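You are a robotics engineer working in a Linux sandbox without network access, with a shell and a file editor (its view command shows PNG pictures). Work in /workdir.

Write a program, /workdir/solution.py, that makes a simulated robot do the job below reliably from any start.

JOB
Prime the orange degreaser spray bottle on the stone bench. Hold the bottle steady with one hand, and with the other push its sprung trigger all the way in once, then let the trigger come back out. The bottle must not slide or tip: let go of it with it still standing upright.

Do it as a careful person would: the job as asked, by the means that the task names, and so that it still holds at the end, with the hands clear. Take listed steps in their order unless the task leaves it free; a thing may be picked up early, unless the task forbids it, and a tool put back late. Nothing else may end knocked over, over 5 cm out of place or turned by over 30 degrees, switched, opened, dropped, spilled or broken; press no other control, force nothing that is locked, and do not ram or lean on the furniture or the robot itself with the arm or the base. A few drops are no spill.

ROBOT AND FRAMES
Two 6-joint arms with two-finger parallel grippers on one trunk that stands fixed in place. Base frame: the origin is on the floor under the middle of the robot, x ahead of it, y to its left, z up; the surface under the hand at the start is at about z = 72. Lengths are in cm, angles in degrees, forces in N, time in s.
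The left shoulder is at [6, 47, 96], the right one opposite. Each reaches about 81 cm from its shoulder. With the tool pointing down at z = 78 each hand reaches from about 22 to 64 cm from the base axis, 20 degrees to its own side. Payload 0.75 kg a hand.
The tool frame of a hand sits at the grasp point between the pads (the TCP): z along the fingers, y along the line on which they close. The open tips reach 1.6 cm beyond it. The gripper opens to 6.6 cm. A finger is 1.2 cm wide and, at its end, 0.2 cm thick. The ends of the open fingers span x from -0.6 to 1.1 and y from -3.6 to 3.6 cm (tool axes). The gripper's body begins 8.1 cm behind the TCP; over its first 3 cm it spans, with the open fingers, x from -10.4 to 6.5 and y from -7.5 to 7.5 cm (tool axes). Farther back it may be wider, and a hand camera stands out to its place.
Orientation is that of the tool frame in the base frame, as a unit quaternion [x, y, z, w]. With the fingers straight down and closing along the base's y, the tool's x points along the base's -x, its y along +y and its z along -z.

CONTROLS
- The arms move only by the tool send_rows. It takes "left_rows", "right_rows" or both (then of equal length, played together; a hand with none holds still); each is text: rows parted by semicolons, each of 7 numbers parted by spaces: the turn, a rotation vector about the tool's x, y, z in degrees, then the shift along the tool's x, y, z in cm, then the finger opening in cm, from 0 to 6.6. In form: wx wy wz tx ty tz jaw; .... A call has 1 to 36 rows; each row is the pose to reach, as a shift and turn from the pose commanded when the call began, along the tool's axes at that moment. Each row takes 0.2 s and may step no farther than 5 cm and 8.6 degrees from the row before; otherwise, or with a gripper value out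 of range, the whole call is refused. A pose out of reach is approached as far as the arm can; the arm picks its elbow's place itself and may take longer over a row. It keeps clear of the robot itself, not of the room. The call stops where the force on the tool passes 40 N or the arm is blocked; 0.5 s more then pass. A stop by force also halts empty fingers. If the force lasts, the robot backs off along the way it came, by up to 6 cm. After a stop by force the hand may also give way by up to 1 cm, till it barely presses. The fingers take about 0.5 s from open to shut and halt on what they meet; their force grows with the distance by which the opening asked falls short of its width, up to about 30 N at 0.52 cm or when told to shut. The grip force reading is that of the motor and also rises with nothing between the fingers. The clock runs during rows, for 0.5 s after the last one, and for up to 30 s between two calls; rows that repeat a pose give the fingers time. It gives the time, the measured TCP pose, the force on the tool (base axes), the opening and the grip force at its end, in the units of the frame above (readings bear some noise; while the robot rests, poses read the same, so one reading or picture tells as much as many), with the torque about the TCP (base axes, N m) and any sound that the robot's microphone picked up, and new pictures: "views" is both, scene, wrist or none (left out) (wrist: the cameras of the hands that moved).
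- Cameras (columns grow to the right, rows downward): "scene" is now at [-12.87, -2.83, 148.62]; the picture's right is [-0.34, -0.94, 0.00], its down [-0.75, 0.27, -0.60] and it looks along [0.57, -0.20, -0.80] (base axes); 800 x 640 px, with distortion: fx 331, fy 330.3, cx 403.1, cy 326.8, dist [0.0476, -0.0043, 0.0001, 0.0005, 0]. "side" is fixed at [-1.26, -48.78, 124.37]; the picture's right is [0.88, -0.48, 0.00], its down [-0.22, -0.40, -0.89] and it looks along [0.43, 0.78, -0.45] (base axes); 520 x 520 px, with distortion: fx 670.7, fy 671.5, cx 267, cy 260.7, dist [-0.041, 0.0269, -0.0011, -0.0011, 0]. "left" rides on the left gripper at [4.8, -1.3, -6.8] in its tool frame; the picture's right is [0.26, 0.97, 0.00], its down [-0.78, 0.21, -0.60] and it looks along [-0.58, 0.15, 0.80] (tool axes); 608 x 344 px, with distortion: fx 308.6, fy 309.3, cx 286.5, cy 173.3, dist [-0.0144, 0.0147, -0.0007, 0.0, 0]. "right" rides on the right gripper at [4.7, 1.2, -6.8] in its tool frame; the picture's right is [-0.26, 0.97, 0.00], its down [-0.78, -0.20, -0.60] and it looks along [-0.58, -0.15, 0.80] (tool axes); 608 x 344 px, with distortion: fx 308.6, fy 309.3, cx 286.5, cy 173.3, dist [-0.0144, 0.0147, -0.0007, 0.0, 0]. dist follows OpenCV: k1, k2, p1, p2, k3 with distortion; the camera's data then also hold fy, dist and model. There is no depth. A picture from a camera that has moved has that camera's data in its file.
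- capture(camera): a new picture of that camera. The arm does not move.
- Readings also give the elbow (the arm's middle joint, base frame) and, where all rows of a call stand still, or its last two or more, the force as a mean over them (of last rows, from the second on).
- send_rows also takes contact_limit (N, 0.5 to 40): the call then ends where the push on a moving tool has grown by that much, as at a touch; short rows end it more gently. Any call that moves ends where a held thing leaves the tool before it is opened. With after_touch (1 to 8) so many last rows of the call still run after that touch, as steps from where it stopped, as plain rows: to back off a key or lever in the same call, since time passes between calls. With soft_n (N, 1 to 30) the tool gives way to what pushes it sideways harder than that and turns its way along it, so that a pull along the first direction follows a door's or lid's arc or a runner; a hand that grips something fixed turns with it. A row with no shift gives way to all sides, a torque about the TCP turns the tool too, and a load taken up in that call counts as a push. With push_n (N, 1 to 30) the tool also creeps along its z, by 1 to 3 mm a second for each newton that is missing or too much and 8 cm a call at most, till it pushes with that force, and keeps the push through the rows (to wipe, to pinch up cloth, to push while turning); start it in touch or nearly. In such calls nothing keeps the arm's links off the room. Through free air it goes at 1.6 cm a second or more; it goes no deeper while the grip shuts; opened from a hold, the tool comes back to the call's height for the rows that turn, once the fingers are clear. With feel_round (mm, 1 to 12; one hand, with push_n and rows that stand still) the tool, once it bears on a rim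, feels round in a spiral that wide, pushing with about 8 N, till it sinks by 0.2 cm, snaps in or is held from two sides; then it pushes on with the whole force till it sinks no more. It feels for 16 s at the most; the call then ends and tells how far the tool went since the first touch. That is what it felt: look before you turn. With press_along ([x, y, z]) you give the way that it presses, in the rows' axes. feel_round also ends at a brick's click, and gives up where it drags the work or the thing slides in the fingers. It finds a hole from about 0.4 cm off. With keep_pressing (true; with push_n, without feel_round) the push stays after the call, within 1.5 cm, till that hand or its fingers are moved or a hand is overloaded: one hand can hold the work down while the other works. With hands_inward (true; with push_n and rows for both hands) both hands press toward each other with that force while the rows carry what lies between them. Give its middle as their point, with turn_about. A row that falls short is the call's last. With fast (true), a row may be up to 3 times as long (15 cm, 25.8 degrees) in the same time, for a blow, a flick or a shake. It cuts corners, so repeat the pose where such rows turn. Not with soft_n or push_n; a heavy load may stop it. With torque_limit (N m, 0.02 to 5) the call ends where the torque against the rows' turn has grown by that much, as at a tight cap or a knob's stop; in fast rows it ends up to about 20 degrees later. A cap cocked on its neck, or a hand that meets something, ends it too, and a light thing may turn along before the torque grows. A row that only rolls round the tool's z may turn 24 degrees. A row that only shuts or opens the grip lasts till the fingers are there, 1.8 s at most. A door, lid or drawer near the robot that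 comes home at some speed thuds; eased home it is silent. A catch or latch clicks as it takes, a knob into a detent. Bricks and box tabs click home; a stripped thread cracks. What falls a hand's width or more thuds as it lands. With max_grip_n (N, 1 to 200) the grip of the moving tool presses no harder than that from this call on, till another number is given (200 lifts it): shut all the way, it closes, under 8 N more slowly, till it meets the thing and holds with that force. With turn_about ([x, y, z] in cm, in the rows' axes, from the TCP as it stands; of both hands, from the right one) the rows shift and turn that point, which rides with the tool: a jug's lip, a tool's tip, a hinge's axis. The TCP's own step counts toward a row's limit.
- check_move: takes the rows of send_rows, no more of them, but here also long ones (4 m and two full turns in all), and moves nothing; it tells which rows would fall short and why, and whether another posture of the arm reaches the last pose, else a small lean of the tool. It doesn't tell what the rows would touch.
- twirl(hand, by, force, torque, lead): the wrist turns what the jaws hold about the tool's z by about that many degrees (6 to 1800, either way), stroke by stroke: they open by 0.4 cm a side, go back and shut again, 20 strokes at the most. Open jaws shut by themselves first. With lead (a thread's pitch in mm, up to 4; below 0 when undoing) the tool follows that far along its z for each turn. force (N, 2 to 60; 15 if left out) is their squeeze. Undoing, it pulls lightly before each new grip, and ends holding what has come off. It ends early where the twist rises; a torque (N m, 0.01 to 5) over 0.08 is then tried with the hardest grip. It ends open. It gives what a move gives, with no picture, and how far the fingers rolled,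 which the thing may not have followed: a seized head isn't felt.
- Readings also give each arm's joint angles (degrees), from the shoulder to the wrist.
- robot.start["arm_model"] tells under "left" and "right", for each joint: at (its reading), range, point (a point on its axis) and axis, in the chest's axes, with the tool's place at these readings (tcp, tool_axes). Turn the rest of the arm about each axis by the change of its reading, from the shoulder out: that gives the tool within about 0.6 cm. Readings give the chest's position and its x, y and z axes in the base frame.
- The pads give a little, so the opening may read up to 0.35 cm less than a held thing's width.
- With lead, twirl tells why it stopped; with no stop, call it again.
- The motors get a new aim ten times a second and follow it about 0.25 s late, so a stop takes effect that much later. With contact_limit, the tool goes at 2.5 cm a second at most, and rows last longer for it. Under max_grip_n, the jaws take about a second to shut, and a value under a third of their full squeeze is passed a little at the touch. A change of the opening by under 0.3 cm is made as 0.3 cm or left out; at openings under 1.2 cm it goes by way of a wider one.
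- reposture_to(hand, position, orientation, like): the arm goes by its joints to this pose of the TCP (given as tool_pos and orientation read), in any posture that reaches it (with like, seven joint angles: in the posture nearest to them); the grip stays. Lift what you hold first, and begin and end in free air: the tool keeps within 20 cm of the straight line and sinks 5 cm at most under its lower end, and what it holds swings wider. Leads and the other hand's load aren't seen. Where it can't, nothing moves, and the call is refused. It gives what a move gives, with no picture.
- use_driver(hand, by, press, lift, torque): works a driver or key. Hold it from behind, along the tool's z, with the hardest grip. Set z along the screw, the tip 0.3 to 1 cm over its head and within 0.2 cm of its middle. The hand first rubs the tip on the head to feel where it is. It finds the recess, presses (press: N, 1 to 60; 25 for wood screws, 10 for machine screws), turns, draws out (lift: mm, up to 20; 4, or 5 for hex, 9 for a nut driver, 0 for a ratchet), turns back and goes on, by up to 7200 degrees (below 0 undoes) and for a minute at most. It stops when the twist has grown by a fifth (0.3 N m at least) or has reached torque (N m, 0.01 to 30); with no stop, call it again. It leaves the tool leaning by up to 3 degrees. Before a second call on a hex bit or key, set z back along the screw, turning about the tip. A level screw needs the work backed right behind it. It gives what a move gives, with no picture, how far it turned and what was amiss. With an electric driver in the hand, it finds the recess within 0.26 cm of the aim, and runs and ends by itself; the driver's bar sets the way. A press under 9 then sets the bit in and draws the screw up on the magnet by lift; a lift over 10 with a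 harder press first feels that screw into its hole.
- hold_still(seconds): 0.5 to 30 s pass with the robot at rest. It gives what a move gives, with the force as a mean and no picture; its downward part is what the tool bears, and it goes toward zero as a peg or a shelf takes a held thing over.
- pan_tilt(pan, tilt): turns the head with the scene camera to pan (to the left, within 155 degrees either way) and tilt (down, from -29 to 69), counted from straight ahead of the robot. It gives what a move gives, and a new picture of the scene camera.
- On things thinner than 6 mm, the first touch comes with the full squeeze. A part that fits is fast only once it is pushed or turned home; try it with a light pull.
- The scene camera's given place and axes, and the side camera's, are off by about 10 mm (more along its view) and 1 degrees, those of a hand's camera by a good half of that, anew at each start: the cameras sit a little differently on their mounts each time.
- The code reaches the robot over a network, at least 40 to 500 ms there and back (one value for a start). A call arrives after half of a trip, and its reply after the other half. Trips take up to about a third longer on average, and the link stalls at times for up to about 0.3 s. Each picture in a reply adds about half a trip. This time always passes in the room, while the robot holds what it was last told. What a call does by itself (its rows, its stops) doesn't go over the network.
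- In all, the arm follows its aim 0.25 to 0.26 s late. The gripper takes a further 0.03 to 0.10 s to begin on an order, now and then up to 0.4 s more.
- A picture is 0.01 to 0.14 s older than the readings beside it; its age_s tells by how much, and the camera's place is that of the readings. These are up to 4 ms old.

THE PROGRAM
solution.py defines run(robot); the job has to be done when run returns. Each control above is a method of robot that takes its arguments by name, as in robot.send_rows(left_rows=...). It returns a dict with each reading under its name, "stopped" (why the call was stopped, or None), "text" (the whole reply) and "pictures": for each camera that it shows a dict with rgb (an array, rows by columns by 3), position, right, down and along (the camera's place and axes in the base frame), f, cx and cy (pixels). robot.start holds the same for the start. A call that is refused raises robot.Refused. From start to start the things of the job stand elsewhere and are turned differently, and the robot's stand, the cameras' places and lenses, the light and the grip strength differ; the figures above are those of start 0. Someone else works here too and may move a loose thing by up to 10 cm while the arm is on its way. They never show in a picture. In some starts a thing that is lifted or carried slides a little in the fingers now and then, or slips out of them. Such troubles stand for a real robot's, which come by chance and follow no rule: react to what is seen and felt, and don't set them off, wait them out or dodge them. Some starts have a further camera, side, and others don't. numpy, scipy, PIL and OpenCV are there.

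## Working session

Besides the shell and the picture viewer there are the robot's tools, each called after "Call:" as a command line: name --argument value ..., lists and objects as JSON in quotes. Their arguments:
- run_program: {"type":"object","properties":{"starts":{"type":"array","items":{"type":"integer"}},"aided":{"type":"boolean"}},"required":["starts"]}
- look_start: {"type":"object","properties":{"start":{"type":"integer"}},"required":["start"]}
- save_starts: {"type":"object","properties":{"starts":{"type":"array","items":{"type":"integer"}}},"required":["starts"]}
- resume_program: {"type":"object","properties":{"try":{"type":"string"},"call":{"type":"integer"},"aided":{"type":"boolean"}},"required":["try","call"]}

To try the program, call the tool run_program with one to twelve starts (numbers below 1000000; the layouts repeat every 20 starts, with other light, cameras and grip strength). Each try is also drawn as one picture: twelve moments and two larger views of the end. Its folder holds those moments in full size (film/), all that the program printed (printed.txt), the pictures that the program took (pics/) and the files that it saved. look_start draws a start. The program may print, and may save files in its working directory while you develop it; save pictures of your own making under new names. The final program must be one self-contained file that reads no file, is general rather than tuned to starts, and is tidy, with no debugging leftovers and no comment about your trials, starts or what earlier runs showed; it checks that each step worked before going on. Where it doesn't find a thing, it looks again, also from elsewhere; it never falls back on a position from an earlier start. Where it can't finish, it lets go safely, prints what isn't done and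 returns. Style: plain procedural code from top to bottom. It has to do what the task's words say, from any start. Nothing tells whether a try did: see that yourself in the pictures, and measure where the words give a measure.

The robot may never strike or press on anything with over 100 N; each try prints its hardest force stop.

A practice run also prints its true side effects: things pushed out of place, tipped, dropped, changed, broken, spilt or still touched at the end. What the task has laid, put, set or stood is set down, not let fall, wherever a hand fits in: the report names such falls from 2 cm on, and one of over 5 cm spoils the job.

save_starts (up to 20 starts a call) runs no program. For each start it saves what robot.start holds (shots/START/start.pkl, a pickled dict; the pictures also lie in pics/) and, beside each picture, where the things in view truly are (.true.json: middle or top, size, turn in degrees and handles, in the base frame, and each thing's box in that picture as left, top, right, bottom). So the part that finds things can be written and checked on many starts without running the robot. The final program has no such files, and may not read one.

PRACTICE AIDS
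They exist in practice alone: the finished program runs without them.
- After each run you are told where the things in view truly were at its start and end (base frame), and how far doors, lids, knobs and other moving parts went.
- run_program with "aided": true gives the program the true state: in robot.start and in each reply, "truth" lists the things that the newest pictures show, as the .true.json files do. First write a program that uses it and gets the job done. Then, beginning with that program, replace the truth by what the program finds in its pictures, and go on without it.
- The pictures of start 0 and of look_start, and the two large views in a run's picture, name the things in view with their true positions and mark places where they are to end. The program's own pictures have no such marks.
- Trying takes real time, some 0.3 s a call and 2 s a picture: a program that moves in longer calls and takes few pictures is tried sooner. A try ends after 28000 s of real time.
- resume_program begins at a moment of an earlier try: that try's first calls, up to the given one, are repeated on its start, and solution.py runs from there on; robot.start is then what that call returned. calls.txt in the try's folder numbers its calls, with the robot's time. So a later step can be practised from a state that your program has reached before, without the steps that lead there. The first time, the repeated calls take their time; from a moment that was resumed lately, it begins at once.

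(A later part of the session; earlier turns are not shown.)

```bash
cd /workdir; ls; ls dev tmp runs; cat dev/base.py; cat dev/explore_head.py
```

```text
dev
pics
runs
shots
solution.py
start0
tmp
dev:
base.py
bund.py
e1.py
e2.py
explore_head.py
fing.py
mont.py
rect.py
t1.py
t2.py
t3.py
t4.py
t5.py
t6.py
vis.py
zoom.py

runs:
002_start6
003_start0
003_start12
003_start7

tmp:
data1.pkl
m.png
m_scene.png
m_side.png
mounts.pkl
shape.pkl
z.png
z1.png
z2.png
import time, pickle
import numpy as np, cv2
from scipy.spatial.transform import Rotation as Rot

def frame(R, p):
    T = np.eye(4); T[:3,:3] = R; T[:3,3] = p; return T
def turn(axis, deg):
    return Rot.from_rotvec(np.asarray(axis,float)/np.linalg.norm(axis)*np.radians(deg)).as_matrix()
JO=[0,1,3,4,5,6]
def arm_model(start, hand):
    m = start['arm_model'][hand]
    C = frame(np.array(start['chest axes']).T, start['chest position'])
    ax = np.array(m['axis'])[JO] @ C[:3,:3].T
    U,_,Vt=np.linalg.svd(np.array(m['tool_axes']).T)
    return dict(at=np.array(m['at'])[JO], lim=np.array(m['range'])[JO], pt=np.array(m['point'])[JO] @ C[:3,:3].T + C[:3,3],
                ax=ax/np.linalg.norm(ax,axis=1)[:,None], tool=C@frame(U@Vt, m['tcp']))
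def fk(m, q):
    T=np.eye(4); pts=[]; axs=[]
    for i in range(6):
        pts.append(T[:3,:3]@m['pt'][i]+T[:3,3]); axs.append(T[:3,:3]@m['ax'][i])
        R=cv2.Rodrigues(m['ax'][i]*np.radians(q[i]-m['at'][i]))[0]
        T=T@frame(R, m['pt'][i]-R@m['pt'][i])
    return T@m['tool'], np.array(pts), np.array(axs)
def ik(m, G, q):
    q=np.array(q,float)
    for _ in range(60):
        T,pts,axs=fk(m,q)
        e=np.r_[G[:3,3]-T[:3,3], 20*cv2.Rodrigues(G[:3,:3]@T[:3,:3].T)[0].ravel()]
        if np.abs(e).max()<0.005: return q
        J=np.vstack([np.cross(axs,T[:3,3]-pts).T, 20*axs.T])
        d=np.degrees(np.linalg.solve(J.T@J+0.5*np.eye(6),J.T@e))
        q+=d*min(1,25/np.abs(d).max())
    return None
def ik_all(m,G):
    out=[]
    for r in (-90,0,90):
      for w in (-90,90):
        q=ik(m,G,[m['at'][0],0,80,r,50,w])
        if q is None: continue
        for f in (0,1):
            c=q.copy()
            if f: c[3]+=180;c[4]*=-1;c[5]+=180
            c=(c+180)%360-180
            if (c>m['lim'][:,0]).all() and (c<m['lim'][:,1]).all() and not any(np.abs(c-o).max()<2 for o in out): out.append(c)
    return out
def read_pose(r,hand):
    return frame(Rot.from_quat(r[hand+'_orientation']).as_matrix(), r[hand+'_tool_pos'])
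def read_q(r,hand): return np.array(r[hand+'_joint angles'])[JO]
def rows_text(C, poses, jaws):
    out=[]
    for T,j in zip(poses,jaws):
        D=np.linalg.inv(C)@T
        out.append(' '.join('%.3f'%v for v in np.r_[np.degrees(Rot.from_matrix(D[:3,:3]).as_rotvec()),D[:3,3],j]))
    return '; '.join(out)
def side_tool(az, pitch, up=1):
    z=np.array([np.cos(np.radians(az))*np.cos(np.radians(pitch)),np.sin(np.radians(az))*np.cos(np.radians(pitch)),-np.sin(np.radians(pitch))])
    y=up*np.array([np.sin(np.radians(az)),-np.cos(np.radians(az)),0])
    return np.column_stack([np.cross(y,z),y,z])
def line(A,B,step=2.5,ang=6):
    rv=Rot.from_matrix(A[:3,:3].T@B[:3,:3]).as_rotvec()
    n=int(max(1,np.ceil(np.linalg.norm(B[:3,3]-A[:3,3])/step),np.ceil(np.degrees(np.linalg.norm(rv))/ang)))
    return [frame(A[:3,:3]@Rot.from_rotvec(rv*i/n).as_matrix(),A[:3,3]+(B[:3,3]-A[:3,3])*i/n) for i in range(1,n+1)]
S={}
LOG=[]
def setup(robot):
    S['robot']=robot; S['r']=robot.start
    S['m']={h:arm_model(robot.start,h) for h in ('left','right')} if 'arm_model' in robot.start else None
    S['cmd']={h:read_pose(robot.start,h) for h in ('left','right')}
    S['jaw']={h:6.6 for h in ('left','right')}
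def note(r,tag):
    S['r']=r
    LOG.append((tag,{k:v for k,v in r.items()},{h:S['cmd'][h].copy() for h in S['cmd']}))
    pickle.dump(LOG,open('log.pkl','wb'))
def truth(r):
    t=r.get('truth') or []
    if isinstance(t,dict): t=t.get('things',[])
    b=[x for x in t if x['name']=='degreaser spray']; g=[x for x in t if x['name']=='degreaser spray trigger']
    return (b[0] if b else None),(g[0] if g else None)
def play(hand,poses,jaw=None,tag='',views=None,**kw):
    if jaw is not None: S['jaw'][hand]=jaw
    for i in range(0,len(poses),36):
        part=poses[i:i+36]
        a={hand+'_rows':rows_text(S['cmd'][hand],part,[S['jaw'][hand]]*len(part))}
        if views and i+36>=len(poses): a['views']=views
        r=S['robot'].send_rows(**a,**kw)
        S['cmd'][hand]=part[-1]
        note(r,tag)
        T=read_pose(r,hand)
        b,g=truth(r)
        print(tag,hand,'t',r['t'],'stop',r['stopped'],'err',np.round(T[:3,3]-part[-1][:3,3],2),np.round(np.degrees(Rot.from_matrix(T[:3,:3]@part[-1][:3,:3].T).as_rotvec()),1),'F',r[hand+'_wrist_force'],'w',r[hand+'_gripper_width'],r[hand+'_finger_force'],'q',r[hand+'_joint angles'],'|',b and (b['centre'],b['yaw'],b['tilt']),g and g['now'])
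    return r
def goto(hand,G,step=2.5,**kw): return play(hand,line(S['cmd'][hand],G,step),**kw)
def joint_move(hand,q1,**kw):
    m=S['m'][hand]; q0=ik(m,S['cmd'][hand],read_q(S['r'],hand))
    for n in range(1,200):
        P=[fk(m,q0+(q1-q0)*i/n)[0] for i in range(n+1)]
        if all(np.linalg.norm(a[:3,3]-b[:3,3])<3.5 and np.degrees(Rot.from_matrix(a[:3,:3].T@b[:3,:3]).magnitude())<7.5 for a,b in zip(P,P[1:])) and np.abs(q1-q0).max()/n<9: break
    return play(hand,P[1:],**kw)
```

```bash
cd /workdir; cat dev/vis.py; cat dev/fing.py
```

```text
import sys; sys.path.insert(0,'/workdir/dev')
from base import *
from scipy.spatial import ConvexHull
import json
SH=dict(
 body=[[0.0,3.6,2.15],[0.35,3.95,2.45],[1.0,4.1,2.6],[7.5,4.1,2.6],[9.0,3.95,2.5],[10.3,3.5,2.3],[12.0,2.6,1.9],[13.5,1.75,1.5],[14.5,1.35,1.33],[16.5,1.3,1.3]],
 power=[2.6,2.6,2.6,2.6,2.5,2.4,2.3,2.1,2.0,2.0],
 collar=[[16.5,1.55],[18.3,1.55],[18.6,1.05]], stem=[1.0],
 head=[[-1.6,19.45],[1.1,19.5],[4.1,20.4],[4.25,20.6],[4.25,22.25],[4.0,22.5],[-1.9,22.2],[-2.5,21.95],[-2.9,21.4],[-3.65,19.0],[-3.5,18.6],[-3.1,18.45]],
 headw=[1.1,0.3],
 nozzle=[4.2,5.6,20.7,22.2,0.75],
 trig=[[2.75,20.3],[3.75,20.3],[4.5,17.5],[3.75,17.5],[3.75,15.6],[4.15,15.6]], trigw=[0.6])
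ORANGE,WHITE=0,1
PIVOT=np.array([3.4,0,20.3])
def ring(w,a,b,p=2.0,n=32):
    t=np.arange(n)*2*np.pi/n; c,s=np.cos(t),np.sin(t)
    return np.column_stack([a*np.sign(c)*np.abs(c)**(2/p),b*np.sign(s)*np.abs(s)**(2/p),np.full(n,w)])
def slab(prof,half):
    prof=np.asarray(prof,float)
    return np.vstack([np.column_stack([prof[:,0],np.full(len(prof),s*half),prof[:,1]]) for s in (1,-1)])
def inset(prof,d):
    e=np.roll(prof,-1,0)-prof; n=np.column_stack([-e[:,1],e[:,0]]); n/=np.linalg.norm(n,axis=1)[:,None]
    m=n+np.roll(n,1,0); m/=np.linalg.norm(m,axis=1)[:,None]
    return prof+d*m
def shape_points(S):
    R=[ring(*r,p) for r,p in zip(S['body'],S['power'])]
    out=[(np.vstack(R[:7]),ORANGE)]+[(np.vstack(R[i:i+2]),ORANGE) for i in range(6,9)]
    out.append((np.vstack([ring(w,r,r) for w,r in S['collar']]),ORANGE))
    out.append((np.vstack([ring(w,S['stem'][0],S['stem'][0],n=16) for w in (18.4,19.7)]),ORANGE))
    H=np.array(S['head']); hw,bv=S['headw']
    for idx in (list(range(9)),[0,6,7,8,9,10,11]):
        out.append((np.vstack([slab(inset(H,bv*(1-np.cos(a)))[idx],hw-bv+bv*np.sin(a)) for a in np.radians([10,45,80])]),WHITE))
    u0,u1,w0,w1,h=S['nozzle']; Nz=np.array([[u0,w0],[u1,w0],[u1,w1],[u0,w1]])
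    out.append((np.vstack([slab(Nz,h-0.08),slab(inset(Nz,0.11),h)]),ORANGE))
    T=np.array(S['trig'])
    out+=[(slab(T[:4],S['trigw'][0]),ORANGE),(slab(T[2:],S['trigw'][0]),ORANGE)]
    return out
def make_parts(S,angle=0.0):
    P=shape_points(S); out=[]
    for i,(p,k) in enumerate(P):
        if i>=len(P)-2: p=(p-PIVOT)@turn([0,1,0],angle).T+PIVOT
        out.append((p,k,np.unique(ConvexHull(p).equations.round(4),axis=0)))
    return out
def view(p):
    K=np.array([[p['f'],0,p['cx']],[0,p.get('fy',p['f']),p['cy']],[0,0,1]])
    h,w=p['rgb'].shape[:2]
    mx,my=cv2.initUndistortRectifyMap(K,np.array(p.get('dist',np.zeros(5)),float),None,K,(w,h),cv2.CV_32FC1)
    rgb=cv2.remap(p['rgb'],mx,my,cv2.INTER_CUBIC,borderMode=cv2.BORDER_REPLICATE).astype(np.float32)
    U,_,Vt=np.linalg.svd(np.column_stack([p['right'],p['down'],p['along']]))
    sm=cv2.GaussianBlur(rgb,(0,0),0.7)
    med=np.median(sm[::4,::4].reshape(-1,3)/(sm[::4,::4].reshape(-1,3).sum(1,keepdims=True)+1),axis=0)
    r,g,b=cv2.split(sm/(3*med).astype(np.float32))
    sat=(r-b)/(r+b+25)
    org=np.clip((sat-0.10)/0.2,0,1)*np.clip(((g-b)/(r-b+1e-3+(r<=b)*999)-0.1)/0.12,0,1)
    return dict(K=K,rgb=rgb,smooth=sm,orange=org.astype(np.float32),T=frame(U@Vt,p['position']),
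                free=((mx>1)&(mx<w-2)&(my>1)&(my<h-2)).astype(np.uint8))
def project(K,X):
    return X[:,:2]/X[:,2:]*[K[0,0],K[1,1]]+K[:2,2]
def move(T,X): return X@T[:3,:3].T+T[:3,3]
def outline(parts,K,T,gap=4.0):
    """visible outline samples; T maps model to camera"""
    eye=-T[:3,:3].T@T[:3,3]; rec=[]
    for i,(P,kind,_) in enumerate(parts):
        C=move(T,P)
        if C[:,2].min()<1: continue
        x=project(K,C); h=cv2.convexHull(x.astype(np.float32),returnPoints=False).ravel(); g=np.roll(h,-1)
        e=x[g]-x[h]; L=np.linalg.norm(e,axis=1)+1e-9; end=np.cumsum(L)
        s=np.arange(gap/2,end[-1],gap); j=np.searchsorted(end,s); f=1-(end[j]-s)/L[j]
        f=f/C[g[j],2]/(f/C[g[j],2]+(1-f)/C[h[j],2])
        n=np.column_stack([e[j,1],-e[j,0]])/L[j,None]
        rec.append(np.column_stack([P[h[j]]*(1-f[:,None])+P[g[j]]*f[:,None],n,np.full(len(j),i),np.full(len(j),kind),h[j],g[j],f]))
    if not rec: return np.zeros((0,11))
    rec=np.vstack(rec); C=move(T,rec[:,:3])
    d=(C+np.column_stack([rec[:,3:5],np.zeros(len(rec))])*(0.7*C[:,2:]/K[0,0]))@T[:3,:3]
    near=np.full(len(rec),np.inf); behind=np.full(len(rec),-1)
    for i,(P,kind,eq) in enumerate(parts):
        den=d@eq[:,:3].T; t=-(eq[:,:3]@eye+eq[:,3])/np.where(np.abs(den)<1e-9,1e-9,den)
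        t0=np.where(den<0,t,-np.inf).max(1); t1=np.where(den>=0,t,np.inf).min(1)
        hit=(t0<t1)&(t0<near)&(rec[:,5]!=i)
        near[hit]=t0[hit]; behind[hit]=kind
    keep=(near>0.995)&(behind!=rec[:,6])
    return np.column_stack([rec,behind])[keep]
def sample(im,xy):
    return cv2.remap(im,xy[...,0].astype(np.float32),xy[...,1].astype(np.float32),cv2.INTER_LINEAR)
def find_edges(v,x,n,sign,reach):
    """offset along n of the best edge, and its strength. sign: +1 orange inside, -1 orange outside, 0 any edge"""
    s=np.arange(-reach-1,reach+1.01,0.5); t=np.column_stack([-n[:,1],n[:,0]])
    pts=x[:,None]+s[None,:,None]*n[:,None]
    col=sum(sample(v['smooth'],pts+k*t[:,None]) for k in (-1.2,0,1.2))/3
    org=sample(v['orange'],pts); free=sample(v['free'],pts)
    grad=np.linalg.norm(col[:,3:-1]-col[:,1:-3],axis=2)
    drop=np.clip((org[:,:-4]-org[:,4:])*sign[:,None],0,1)
    score=np.where(sign[:,None]!=0,np.sqrt(drop)*np.sqrt(grad/12),np.sqrt(grad/12)*0.8*(1-np.maximum(org[:,:-4],org[:,4:])))
    score=score*np.exp(-0.5*(s[2:-2]/(0.9*reach))**2)
    k=score.argmax(1); r=np.arange(len(k)); inner=(k>0)&(k<score.shape[1]-1); k=np.clip(k,1,score.shape[1]-2)
    a,b,c=score[r,k-1],score[r,k],score[r,k+1]
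    off=s[2:-2][k]+0.25*(a-c)/np.minimum(a-2*b+c,-1e-6)*inner
    good=inner&(b>0.4)&(free[r,k]>0)&(free[r,k+4]>0)&(free[r,k+2]>0)
    return off,np.minimum(b,1.2)*good
def nudge(T,d,centre):
    R=cv2.Rodrigues(np.asarray(d[3:],float))[0]
    return T@frame(R,centre-R@centre+d[:3])
CENTRE=np.array([1.0,0,19.0])
def measure(v,parts,T,reach,gap=4.0):
    o=outline(parts,v['K'],T,gap); x=project(v['K'],move(T,o[:,:3]))
    h,w=v['free'].shape
    ins=(x[:,0]>2)&(x[:,0]<w-3)&(x[:,1]>2)&(x[:,1]<h-3)
    o,x=o[ins],x[ins]
    if len(o): 
        k=v['free'][x[:,1].astype(int),x[:,0].astype(int)]>0; o,x=o[k],x[k]
    if len(o)==0: return o,x,np.zeros(0),np.zeros(0)
    sign=np.where(o[:,6]==ORANGE,1,np.where(o[:,10]==ORANGE,-1,0))
    off,wt=find_edges(v,x,o[:,3:5],sign,reach)
    return o,x,off,wt
def pose_jac(K,T,X,n,centre):
    C=move(T,X); f=np.array([K[0,0],K[1,1]])
    g=np.column_stack([n*f/C[:,2:],-(n*f*C[:,:2]).sum(1)/C[:,2]**2])@T[:3,:3]
    return np.hstack([g,np.cross(X-centre,g)])
def fit(v,parts,T,reaches=(12,8,6,4,3,2,2),sd=(3,3,3,.1,.1,.15),gap=4.0):
    W=np.diag(1/np.array(sd)**2); total=np.zeros(6)
    for reach in reaches:
        o,x,off,wt=measure(v,parts,T,reach,gap)
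        if len(o)<10: return T,0
        J=pose_jac(v['K'],T,o[:,:3],o[:,3:5],CENTRE); d=np.zeros(6)
        for it in range(6):
            c=max(reach*0.6**(it+1),0.7)
            w=wt/(1+((off-J@d)/c)**2)/4
            d=np.linalg.solve(J.T@(J*w[:,None])+W,J.T@(w*off)-W@total)
        T=nudge(T,d,CENTRE); total+=d
    return T,np.mean((wt>0)&(np.abs(off-J@d)<1.0))
def paint(parts,K,T,shape,scale=1.0):
    m=np.zeros(shape,np.uint8)
    order=sorted(parts,key=lambda p:-move(T,p[0]).mean(0)[2]) 
    for P,kind,_ in order:
        C=move(T,P)
        if C[:,2].min()<1: continue
        cv2.fillConvexPoly(m,cv2.convexHull(np.round(project(K,C)*scale*8).astype(np.int32)),int(kind+1),shift=3)
    return m
def coarse(v,parts,T,radius):
    best=(-1e9,T)
    org=cv2.resize(v['orange'],None,fx=.5,fy=.5,interpolation=cv2.INTER_AREA); free=cv2.resize(v['free'],None,fx=.5,fy=.5,interpolation=cv2.INTER_NEAREST)
    r=int(radius/2); img=cv2.copyMakeBorder((org-0.4)*free,2*r,2*r,2*r,2*r,cv2.BORDER_CONSTANT,value=0).astype(np.float32)
    K=v['K'].copy(); K[:2,2]+=2*r; c=move(T,CENTRE[None])[0]
    for k in (0.8,0.9,1,1.1,1.22):
        T1=T.copy(); T1[:3,3]+=c*(k-1)
        m=(paint(parts,K,T1,(org.shape[0]+2*r,org.shape[1]+2*r),0.5)==1).astype(np.float32)
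        sc=cv2.matchTemplate(img,m,cv2.TM_CCORR); _,top,_,at=cv2.minMaxLoc(sc)
        if top>best[0]:
            sh=(np.array(at)-r)*2.0/v['K'][0,0]
            ys,xs=np.nonzero(m); mid=np.r_[(np.array([xs.mean(),ys.mean()])*2-K[:2,2])/K[0,0],1]
            a=mid/np.linalg.norm(mid); b=mid+np.r_[sh,0]; b/=np.linalg.norm(b)
            best=(top,frame(cv2.Rodrigues(np.cross(a,b))[0],[0,0,0])@T1)
    return best[1]
def draw(v,parts,T,k=3,crop=True,reach=2):
    o,x,off,wt=measure(v,parts,T,reach,3)
    im=cv2.resize(np.clip(v['rgb'],0,255).astype(np.uint8)[...,::-1],None,fx=k,fy=k,interpolation=cv2.INTER_CUBIC)
    for p,f,w in zip(x,off,wt):
        cv2.circle(im,tuple(((p+.5)*k).astype(int)),1,(0,255,0) if w>0 and abs(f)<1 else (255,0,255),-1)
    if crop and len(x):
        a=np.maximum((x.min(0)-10)*k,0).astype(int); b=((x.max(0)+10)*k).astype(int); im=im[a[1]:b[1],a[0]:b[0]]
    return im
def tile(ims,cols,w,h):
    out=[]
    for im in ims:
        s=min(w/im.shape[1],h/im.shape[0]); t=np.zeros((h,w,3),np.uint8); r=cv2.resize(im,None,fx=s,fy=s,interpolation=cv2.INTER_AREA)[:h,:w]; t[:r.shape[0],:r.shape[1]]=r; out.append(t)
    while len(out)%cols: out.append(out[0]*0)
    return np.vstack([np.hstack(out[i:i+cols]) for i in range(0,len(out),cols)])
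def bottle_T(b):
    f=np.radians(b['yaw']+180); F=np.array([np.cos(f),np.sin(f),0]); L=np.array([-F[1],F[0],0])
    return frame(np.column_stack([F,L,[0,0,1]]),np.array([b['centre'][0],b['centre'][1],72])-0.75*F)
def shot(s):
    d=pickle.load(open(f'/workdir/shots/{s}/start.pkl','rb'))
    b=[t for t in json.load(open(f'/workdir/shots/{s}/pics/000_scene.true.json'))['things'] if t['name']=='degreaser spray'][0]
    return d,bottle_T(b)
from vis import *
np.set_printoptions(suppress=True,linewidth=200,precision=3)
FG=np.array([[1.75,3.9,-1.5],[0.72,3.5,1.55],[0.72,3.3,1.55],[-0.23,3.3,1.55],[-1.55,3.55,-2.5]])
def finger_samples(FG,jaw):
    X=[];D=[];S=[]
    for sg in (1,-1):
        P=(FG-[0,(6.6-jaw)/2,0])*[1,sg,1]
        for i,fs in ((0,np.linspace(0.1,0.95,22)),(2,np.linspace(0.15,0.85,10)),(3,np.linspace(0.05,0.9,22))):
            X.append(P[i]+fs[:,None]*(P[i+1]-P[i])); D.append(np.tile((P[i+1]-P[i])*sg,(len(fs),1)))
    return np.vstack(X),np.vstack(D)
def finger_px(K,T,X,D):
    x=project(K,move(T,X)); t=project(K,move(T,X+0.01*D))-x; t/=np.linalg.norm(t,axis=1)[:,None]
    return x,np.column_stack([-t[:,1],t[:,0]])
def finger_coarse(vs,T,FG):
    X,D=finger_samples(FG,6.6); K=vs[0]['K']; g=sum(np.log(v['smooth'].mean(2)+20) for v in vs)/len(vs)
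    x,n=finger_px(K,T,X,D)
    grid=np.stack(np.meshgrid(*[np.arange(-1.5,1.51,0.1)]*2,np.arange(-1.8,1.81,0.2)),-1).reshape(-1,3)
    C=(move(T,X)[None]+grid[:,None]); px=C[...,:2]/C[...,2:]*K[0,0]+K[:2,2]
    g=cv2.GaussianBlur(g,(0,0),1.5)
    f=lambda p: cv2.remap(g,p[...,0].astype(np.float32),p[...,1].astype(np.float32),cv2.INTER_LINEAR,borderMode=cv2.BORDER_REPLICATE)
    sc=np.clip(f(px+3*n)-f(px-3*n),-0.2,0.5).mean(1)
    return frame(np.eye(3),grid[sc.argmax()])@T
def finger_edges(v,T,FG,jaw,reach):
    X,D=finger_samples(FG,jaw); x,n=finger_px(v['K'],T,X,D)
    s=np.arange(-reach-1,reach+1.01,0.5); pts=x[:,None]+s[None,:,None]*n[:,None]
    g=sample(v['smooth'],pts).mean(2); sc=(g[:,4:]-g[:,:-4])
    k=sc.argmax(1); r=np.arange(len(k)); inner=(k>0)&(k<sc.shape[1]-1); k=np.clip(k,1,sc.shape[1]-2)
    a,b,c=sc[r,k-1],sc[r,k],sc[r,k+1]
    off=s[2:-2][k]+0.25*(a-c)/np.minimum(a-2*b+c,-1e-6)*inner
    h,w=v['free'].shape
    ok=inner&(b>10)&(x[:,0]>reach+3)&(x[:,0]<w-reach-3)&(x[:,1]>reach+3)&(x[:,1]<h-reach-3)
    return X,x,n,off,ok*np.minimum(b/30,1)
if __name__=='__main__':
    from scipy.optimize import least_squares
    groups=[]
    for s in range(20):
        d,B=shot(s)
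        for h in ('left','right'):
            v=view(d['pictures'][h]); M=np.linalg.inv(read_pose(d,h))@v['T']
            obs=[(v,d[h+'_gripper_width'])]
            if s in (0,6,7,12):
                L=pickle.load(open(f'../runs/00{2 if s==6 else 3}_start{s}/log.pkl','rb'))
                for tag,r,_ in L[1:]:
                    if h in r['pictures'] and r[h+'_gripper_width']>1 and (tag.startswith('jaw') or len(obs)<3): obs.append((view(r['pictures'][h]),r[h+'_gripper_width']))
            groups.append(dict(s=s,h=h,obs=obs,M=M))
    for h in ('left','right'):
        Ms=np.array([g['M'] for g in groups if g['h']==h]); N=frame(Rot.from_matrix(Ms[:,:3,:3]).mean().as_matrix(),Ms[:,:3,3].mean(0)); print(h,N,Ms[:,:3,3].std(0))
        for g in groups:
            if g['h']==h: g['N']=N
    ims=[]
    for g in groups:
        T=finger_coarse([g['obs'][0][0]],np.linalg.inv(g['N']),FG); g['d']=np.r_[(np.linalg.inv(g['N'])@np.linalg.inv(T))[:3,3],0,0,0]
    def Tof(g,d): return np.linalg.inv(g['N']@frame(cv2.Rodrigues(d[3:])[0],d[:3]))
    p=np.r_[FG.ravel(),1.0]
    def FGof(p):
        F=p[:15].reshape(5,3).copy(); F[0,2]=-1.5; F[4,2]=-2.5; F[1,[0,2]]=F[2,[0,2]]; return F
    jw=lambda p,j: 6.6-(6.6-j)*p[15]
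    for reach in (14,12,10,8,8,6,6,4,4,3,3,2,2,2):
        A=[];b=[];n=16+6*len(groups); H=np.zeros((n,n)); gr=np.zeros(n); allr=[]
        for gi,g in enumerate(groups):
            for v,j in g['obs']:
                X,x,nn,off,wt=finger_edges(v,Tof(g,g['d']),FGof(p),jw(p,j),reach)
                def f(p,d): return (project(v['K'],move(Tof(g,d),finger_samples(FGof(p),jw(p,j))[0]))*nn).sum(1)
                f0=f(p,g['d']); J=np.zeros((len(x),n))
                for k in range(16): q=p.copy(); q[k]+=1e-4; J[:,k]=(f(q,g['d'])-f0)/1e-4
                for k in range(6): q=g['d'].copy(); q[k]+=1e-5; J[:,16+6*gi+k]=(f(p,q)-f0)/1e-5
                w=wt/(1+(off/max(reach/2.5,0.6))**2)/2; H+=J.T@(J*w[:,None]); gr+=J.T@(w*off); allr+=list(off[wt>0])
        pri=np.r_[np.full(15,1.0),1e9,np.tile([4,4,4,1e4,1e4,1e4],len(groups))]; cur=np.r_[np.zeros(16),np.concatenate([g['d'] for g in groups])]
        d=np.linalg.solve(H+np.diag(pri),gr-pri*cur); p+=d[:16]
        for gi,g in enumerate(groups): g['d']=g['d']+d[16+6*gi:22+6*gi]
        print(reach,np.median(np.abs(allr)),len(allr))
    print(FGof(p).round(3).tolist(),p[15]); Dd=np.array([g['d'] for g in groups]); Dd[:,3:]*=57.3; print(Dd.mean(0),Dd.std(0),np.abs(Dd).max(0))
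    for g in groups:
        for v,j in g['obs']:
          if g['s'] in (0,6,7) and g['h']=='left':
            X,x,nn,off,wt=finger_edges(v,Tof(g,g['d']),FGof(p),jw(p,j),2)
            im=v['rgb'].clip(0,255).astype(np.uint8)[...,::-1].copy()
            for q,o,w in zip(x,off,wt): cv2.circle(im,tuple(np.round(q).astype(int)),1,(0,255,0) if w>0 and abs(o)<1 else (255,0,255),-1)
            ims.append(im)
    cv2.imwrite('../tmp/z.png',tile(ims[::2],3,608,344))
    pickle.dump({(g['s'],g['h']):Tof(g,g['d']) for g in groups},open('../tmp/mounts.pkl','wb'))
```

```bash
cd /workdir; cat dev/bund.py; cat dev/e2.py; cat dev/e1.py; cat dev/mont.py; ls runs/003_start0; cat runs/003_start0/calls.txt | head -50
```

```text
from vis import *
import copy
np.set_printoptions(suppress=True,linewidth=200,precision=3)
FG=np.array([[1.35,4.816,-1.5],[0.747,3.507,1.507],[0.747,3.305,1.507],[-0.222,3.292,1.487],[-1.671,3.695,-2.5]])
def mask_fingers(v,T,jaw):
    m=np.zeros(v['free'].shape,np.uint8)
    for sg in (1,-1):
        x=project(v['K'],move(T,(FG-[0,(6.6-jaw)/2,0])*[1,sg,1]))
        x[0]=x[1]+8*(x[0]-x[1]); x[4]=x[3]+8*(x[4]-x[3])
        cv2.fillConvexPoly(m,np.round(x).astype(np.int32),1)
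    v['free']*=1-cv2.dilate(m,np.ones((7,7),np.uint8))
def flat(S): return np.concatenate([np.ravel(S[k]) for k in S]).astype(float)
def unflat(p):
    S={};i=0
    for k in SH:
        a=np.array(SH[k]); S[k]=p[i:i+a.size].reshape(a.shape); i+=a.size
    return S
def load():
    mounts=pickle.load(open('../tmp/mounts.pkl','rb')); D=[]
    for s in (0,2,3,4,6,7,9,10,12,13,14,15,16,17,18):
        d,B=shot(s); v=view(d['pictures']['side']); D.append(dict(v=v,T0=np.linalg.inv(v['T'])@B,side=True,name=f'side{s}'))
    for s in (0,6,7,12):
        L=pickle.load(open(f'../runs/00{2 if s==6 else 3}_start{s}/log.pkl','rb')); B=bottle_T(L[0][1]['truth'][0])
        for i,(tag,r,_) in enumerate(L):
            for h in ('left','right'):
                if h in r['pictures'] and tag[:3] in ('top','sid','lev','hol'):
                    v=view(r['pictures'][h]); mask_fingers(v,mounts[s,h],r[h+'_gripper_width'])
                    D.append(dict(v=v,T0=mounts[s,h]@np.linalg.inv(read_pose(r,h))@B,side=False,name=f'{s}_{i}{h[0]}'))
    return D
def refit(D,parts):
    for g in D:
        v=g['v']; best=(None,-1)
        if g['side']: c=[fit(v,parts,coarse(v,parts,g['T0'],40),(8,6,4,3,2,2),sd=(2,2,2,.02,.02,.02),gap=3)]
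        else:
            T=coarse(v,parts,g['T0'],120)
            c=[fit(v,parts,T,(20,15,12,8,6,4,3,2,2),sd=(2,2,2,.05,.05,.07)),fit(v,parts,T,(10,8,6,4,3,2,2),sd=(2,2,2,.05,.05,.07))]
            if 'T' in g: c.append(fit(v,parts,g['T'],(6,4,3,2,2)))
        g['T'],g['q']=max(c,key=lambda x:x[1])
def bundle(D,p,reaches,qmin):
    sd=unflat(np.full(len(p),0.3)); sd['body'][:,0]=1e-4; sd['body'][0]=[1e-4,.05,.05]; sd['head'][5,1]=1e-4; sd['trig'][:2,1]=1e-4; sd['nozzle'][0]=1e-4; sd['headw'][1]=.05; sd['head'][:]=np.minimum(sd['head'],0.1); sd=flat(sd)
    for reach in reaches:
        parts=make_parts(unflat(p)); P0=[x for x,_ in shape_points(unflat(p))]; ofs=np.r_[0,np.cumsum([len(x) for x in P0])]
        P0=np.vstack(P0); dP=[]
        for k in range(len(p)): q=p.copy(); q[k]+=1e-4; dP.append((np.vstack([x for x,_ in shape_points(unflat(q))])-P0)/1e-4)
        dP=np.stack(dP,-1); H=np.diag(1/sd**2)*3; gr=np.zeros(len(p)); back=[]; R=[]
        for g in D:
            if g['q']<qmin: continue
            v=g['v']; rc=min(reach,3) if g['side'] else reach
            o,x,off,wt=measure(v,parts,g['T'],rc,3)
            if len(o)<40: continue
            J=pose_jac(v['K'],g['T'],o[:,:3],o[:,3:5],CENTRE); b=ofs[o[:,5].astype(int)]
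            dX=dP[b+o[:,7].astype(int)]*(1-o[:,9,None,None])+dP[b+o[:,8].astype(int)]*o[:,9,None,None]
            Js=np.einsum('ni,nik->nk',J[:,:3],dX); w=wt/(1+(off/max(rc/2.5,0.7))**2)/2; R+=list(off[wt>0])
            s6=np.array([2,2,2,.02,.02,.02] if g['side'] else [2,2,2,.07,.07,.07])
            E=np.linalg.inv(g['T0'])@g['T']; cur=np.r_[move(E,CENTRE[None])[0]-CENTRE,cv2.Rodrigues(E[:3,:3])[0].ravel()]
            A=np.linalg.inv(J.T@(J*w[:,None])+np.diag(1/s6**2)); Bm=J.T@(Js*w[:,None]); c=J.T@(w*off)-cur/s6**2
            H+=Js.T@(Js*w[:,None])-Bm.T@A@Bm; gr+=Js.T@(w*off)-Bm.T@A@c; back.append((g,A,Bm,c))
        d=np.linalg.solve(H,gr); p=p+d
        for g,A,Bm,c in back: g['T']=nudge(g['T'],A@(c-Bm@d),CENTRE)
    print('res',np.median(np.abs(R)),len(R),len(back))
    return p
if __name__=='__main__':
    D=load(); p=flat(SH)
    for rnd in range(4):
        refit(D,make_parts(unflat(p))); qs=np.array([g['q'] for g in D]); print(qs.round(2))
        p=bundle(D,p,(6,5,4,4,3,3,2,2) if rnd<3 else (3,2,2,2,2),np.percentile(qs,25))
    S=unflat(p); print({k:np.round(v,2).tolist() for k,v in S.items()})
    pickle.dump(S,open('../tmp/shape.pkl','wb')); parts=make_parts(S); refit(D,parts); print(np.array([g['q'] for g in D]).round(2))
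    ims=[]
    for g in D:
        im=draw(g['v'],parts,g['T']); cv2.putText(im,g['name']+' %.2f'%g['q'],(5,25),0,.9,(255,0,0),2); ims.append(im)
    cv2.imwrite('../tmp/z.png',tile(ims[15:39],6,320,380)); cv2.imwrite('../tmp/z1.png',tile(ims[39:],7,280,330)); cv2.imwrite('../tmp/z2.png',tile(ims[:15],8,230,450))
def lookat(hand,pos,target,upish):
    p=S['robot'].start['pictures'][hand]
    cam=np.linalg.inv(read_pose(S['robot'].start,hand))@frame(np.column_stack([p['right'],p['down'],p['along']]),p['position'])
    z=target-pos; z/=np.linalg.norm(z); x=np.cross(-upish,z); x/=np.linalg.norm(x)
    G=frame(np.column_stack([x,np.cross(z,x),z]),pos)@np.linalg.inv(cam)
    U,_,Vt=np.linalg.svd(G[:3,:3]); G[:3,:3]=U@Vt
    return G
def run(robot):
    setup(robot); note(robot.start,'start')
    b,g=truth(robot.start)
    f=np.radians(b['yaw']+180); F=np.array([np.cos(f),np.sin(f),0]); L=np.array([-F[1],F[0],0]); Z=np.array([0,0,1.])
    N=np.array([b['centre'][0],b['centre'][1],72])-0.75*F
    for h,sg in (('right',-1),('left',1)):
        C=S['cmd'][h]; goto(h,frame(C[:3,:3],[32,sg*30,104]),tag='away',views='wrist')
    for h,sg in (('left',1),('right',-1)):
        sh=S['m'][h]['pt'][1]; nat=np.degrees(np.arctan2(N[1]-sh[1],N[0]-sh[0]))
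        q0=read_q(S['r'],h)
        for daz,pitch,d,u in ((0,90,9,2),(0,70,8,2),(35,65,7,1),(-35,65,7,1)):
            R=side_tool(nat+daz,pitch,-1); P=N+22*Z-d*R[:,2]+u*Z-4*np.array([np.cos(np.radians(nat+daz)),np.sin(np.radians(nat+daz)),0])
            qs=[x for x in ik_all(S['m'][h],frame(R,P)) if x[4]>0]
            if qs: joint_move(h,qs[0],tag='top',views='wrist')
        joint_move(h,q0,tag='back')
        first=True
        for daz,pitch,d,u in ((25,25,15,4),(25,20,10,3),(45,20,10,3),(55,10,9,3)):
            R=side_tool(nat-sg*daz,pitch,1); P=N+17*Z-d*R[:,2]+u*Z
            qs=[x for x in ik_all(S['m'][h],frame(R,P)) if x[4]>0]
            if qs: joint_move(h,qs[0],tag='side',views='wrist')
        if h=='left':
            for j in (5,3.5,2): play(h,[S['cmd'][h]]*3,jaw=j,tag='jaw',views='wrist')
            play(h,[S['cmd'][h]]*3,jaw=6.6,tag='open')
        C=S['cmd'][h]; goto(h,frame(C[:3,:3],C[:3,3]-5*C[:3,2]+5*Z),tag='up')
        joint_move(h,q0,tag='back')
def run(robot):
    setup(robot); note(robot.start,'start')
    print(robot.start.get('truth') is not None)
    b,g=truth(robot.start)
    f=np.radians(b['yaw']+180); F=np.array([np.cos(f),np.sin(f),0]); L=np.array([-F[1],F[0],0]); Z=np.array([0,0,1.])
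    N=np.array([b['centre'][0],b['centre'][1],72])-0.75*F
    # right hand out of the way
    C=S['cmd']['right']; goto('right',frame(C[:3,:3],C[:3,3]+[0,-15,3]),tag='away')
    C=S['cmd']['left']; goto('left',frame(C[:3,:3],C[:3,3]+[-3,8,3]),tag='away')
    az=b['yaw']-90
    R=side_tool(az,20); P=N+1.5*F+16.7*Z
    G=frame(R,P-14*R[:,2]+3*Z)
    qs=ik_all(S['m']['left'],G); q=[x for x in qs if x[4]>0][0]; print(q)
    joint_move('left',q,tag='side14',views='both')
    for d,u in ((9,5),(6,3),(4,0)):
        goto('left',frame(R,P-d*R[:,2]+u*Z),tag='side%d'%d,views='wrist')
    for j in (4,2,0):
        play('left',[S['cmd']['left']]*3,jaw=j,tag='jaw%d'%j,views='wrist')
    play('left',[S['cmd']['left']]*3,jaw=6.6,tag='open')
    # level camera views
    for pitch,daz in ((-10,0),(-10,30),(0,-30)):
        R2=side_tool(az+daz,pitch)
        G=frame(R2,P-6*R2[:,2]+1*Z)
        goto('left',G,tag='lev',views='both')
    goto('left',frame(R,P-14*R[:,2]),tag='back')
    # holder from the front, tilted
    Rh=side_tool(b['yaw'],55,-1); Ph=N+0.5*F+20.6*Z
    G=frame(Rh,Ph-12*Rh[:,2])
    qs=ik_all(S['m']['right'],G); print(qs); q=[x for x in qs if x[4]>0][0]
    joint_move('right',q,tag='hold12',views='both')
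    for d in (8,5):
        goto('right',frame(Rh,Ph-d*Rh[:,2]),tag='hold%d'%d,views='both')
    print(S['r']['text'])
import sys,cv2,numpy as np
out=sys.argv[1]; cols=int(sys.argv[2]); fs=sys.argv[3:]
ims=[]
for f in fs:
    im=cv2.imread(f); 
    if ims: im=cv2.resize(im,(ims[0].shape[1],ims[0].shape[0]))
    cv2.putText(im,f.split('/')[-1],(5,15),0,0.5,(255,0,255),1); ims.append(im)
while len(ims)%cols: ims.append(ims[0]*0)
cv2.imwrite(out,np.vstack([np.hstack(ims[i:i+cols]) for i in range(0,len(ims),cols)]))
calls.txt
film
film.png
log.pkl
pics
printed.txt
solution.py
1 2.0 s send_rows
2 4.6 s send_rows
3 7.5 s send_rows
4 9.4 s send_rows
5 11.4 s send_rows
6 14.6 s send_rows
7 18.2 s send_rows
8 22.6 s send_rows
9 23.9 s send_rows
10 25.3 s send_rows
11 26.5 s send_rows
12 28.0 s send_rows
13 29.5 s send_rows
14 31.1 s send_rows
15 32.8 s send_rows
16 34.3 s send_rows
17 37.9 s send_rows
18 40.2 s send_rows
19 42.0 s send_rows
20 43.9 s send_rows
21 47.2 s send_rows
22 49.8 s send_rows
23 54.1 s send_rows
24 55.5 s send_rows
25 56.9 s send_rows
26 58.1 s send_rows
27 59.8 s send_rows
28 63.3 s send_rows
```

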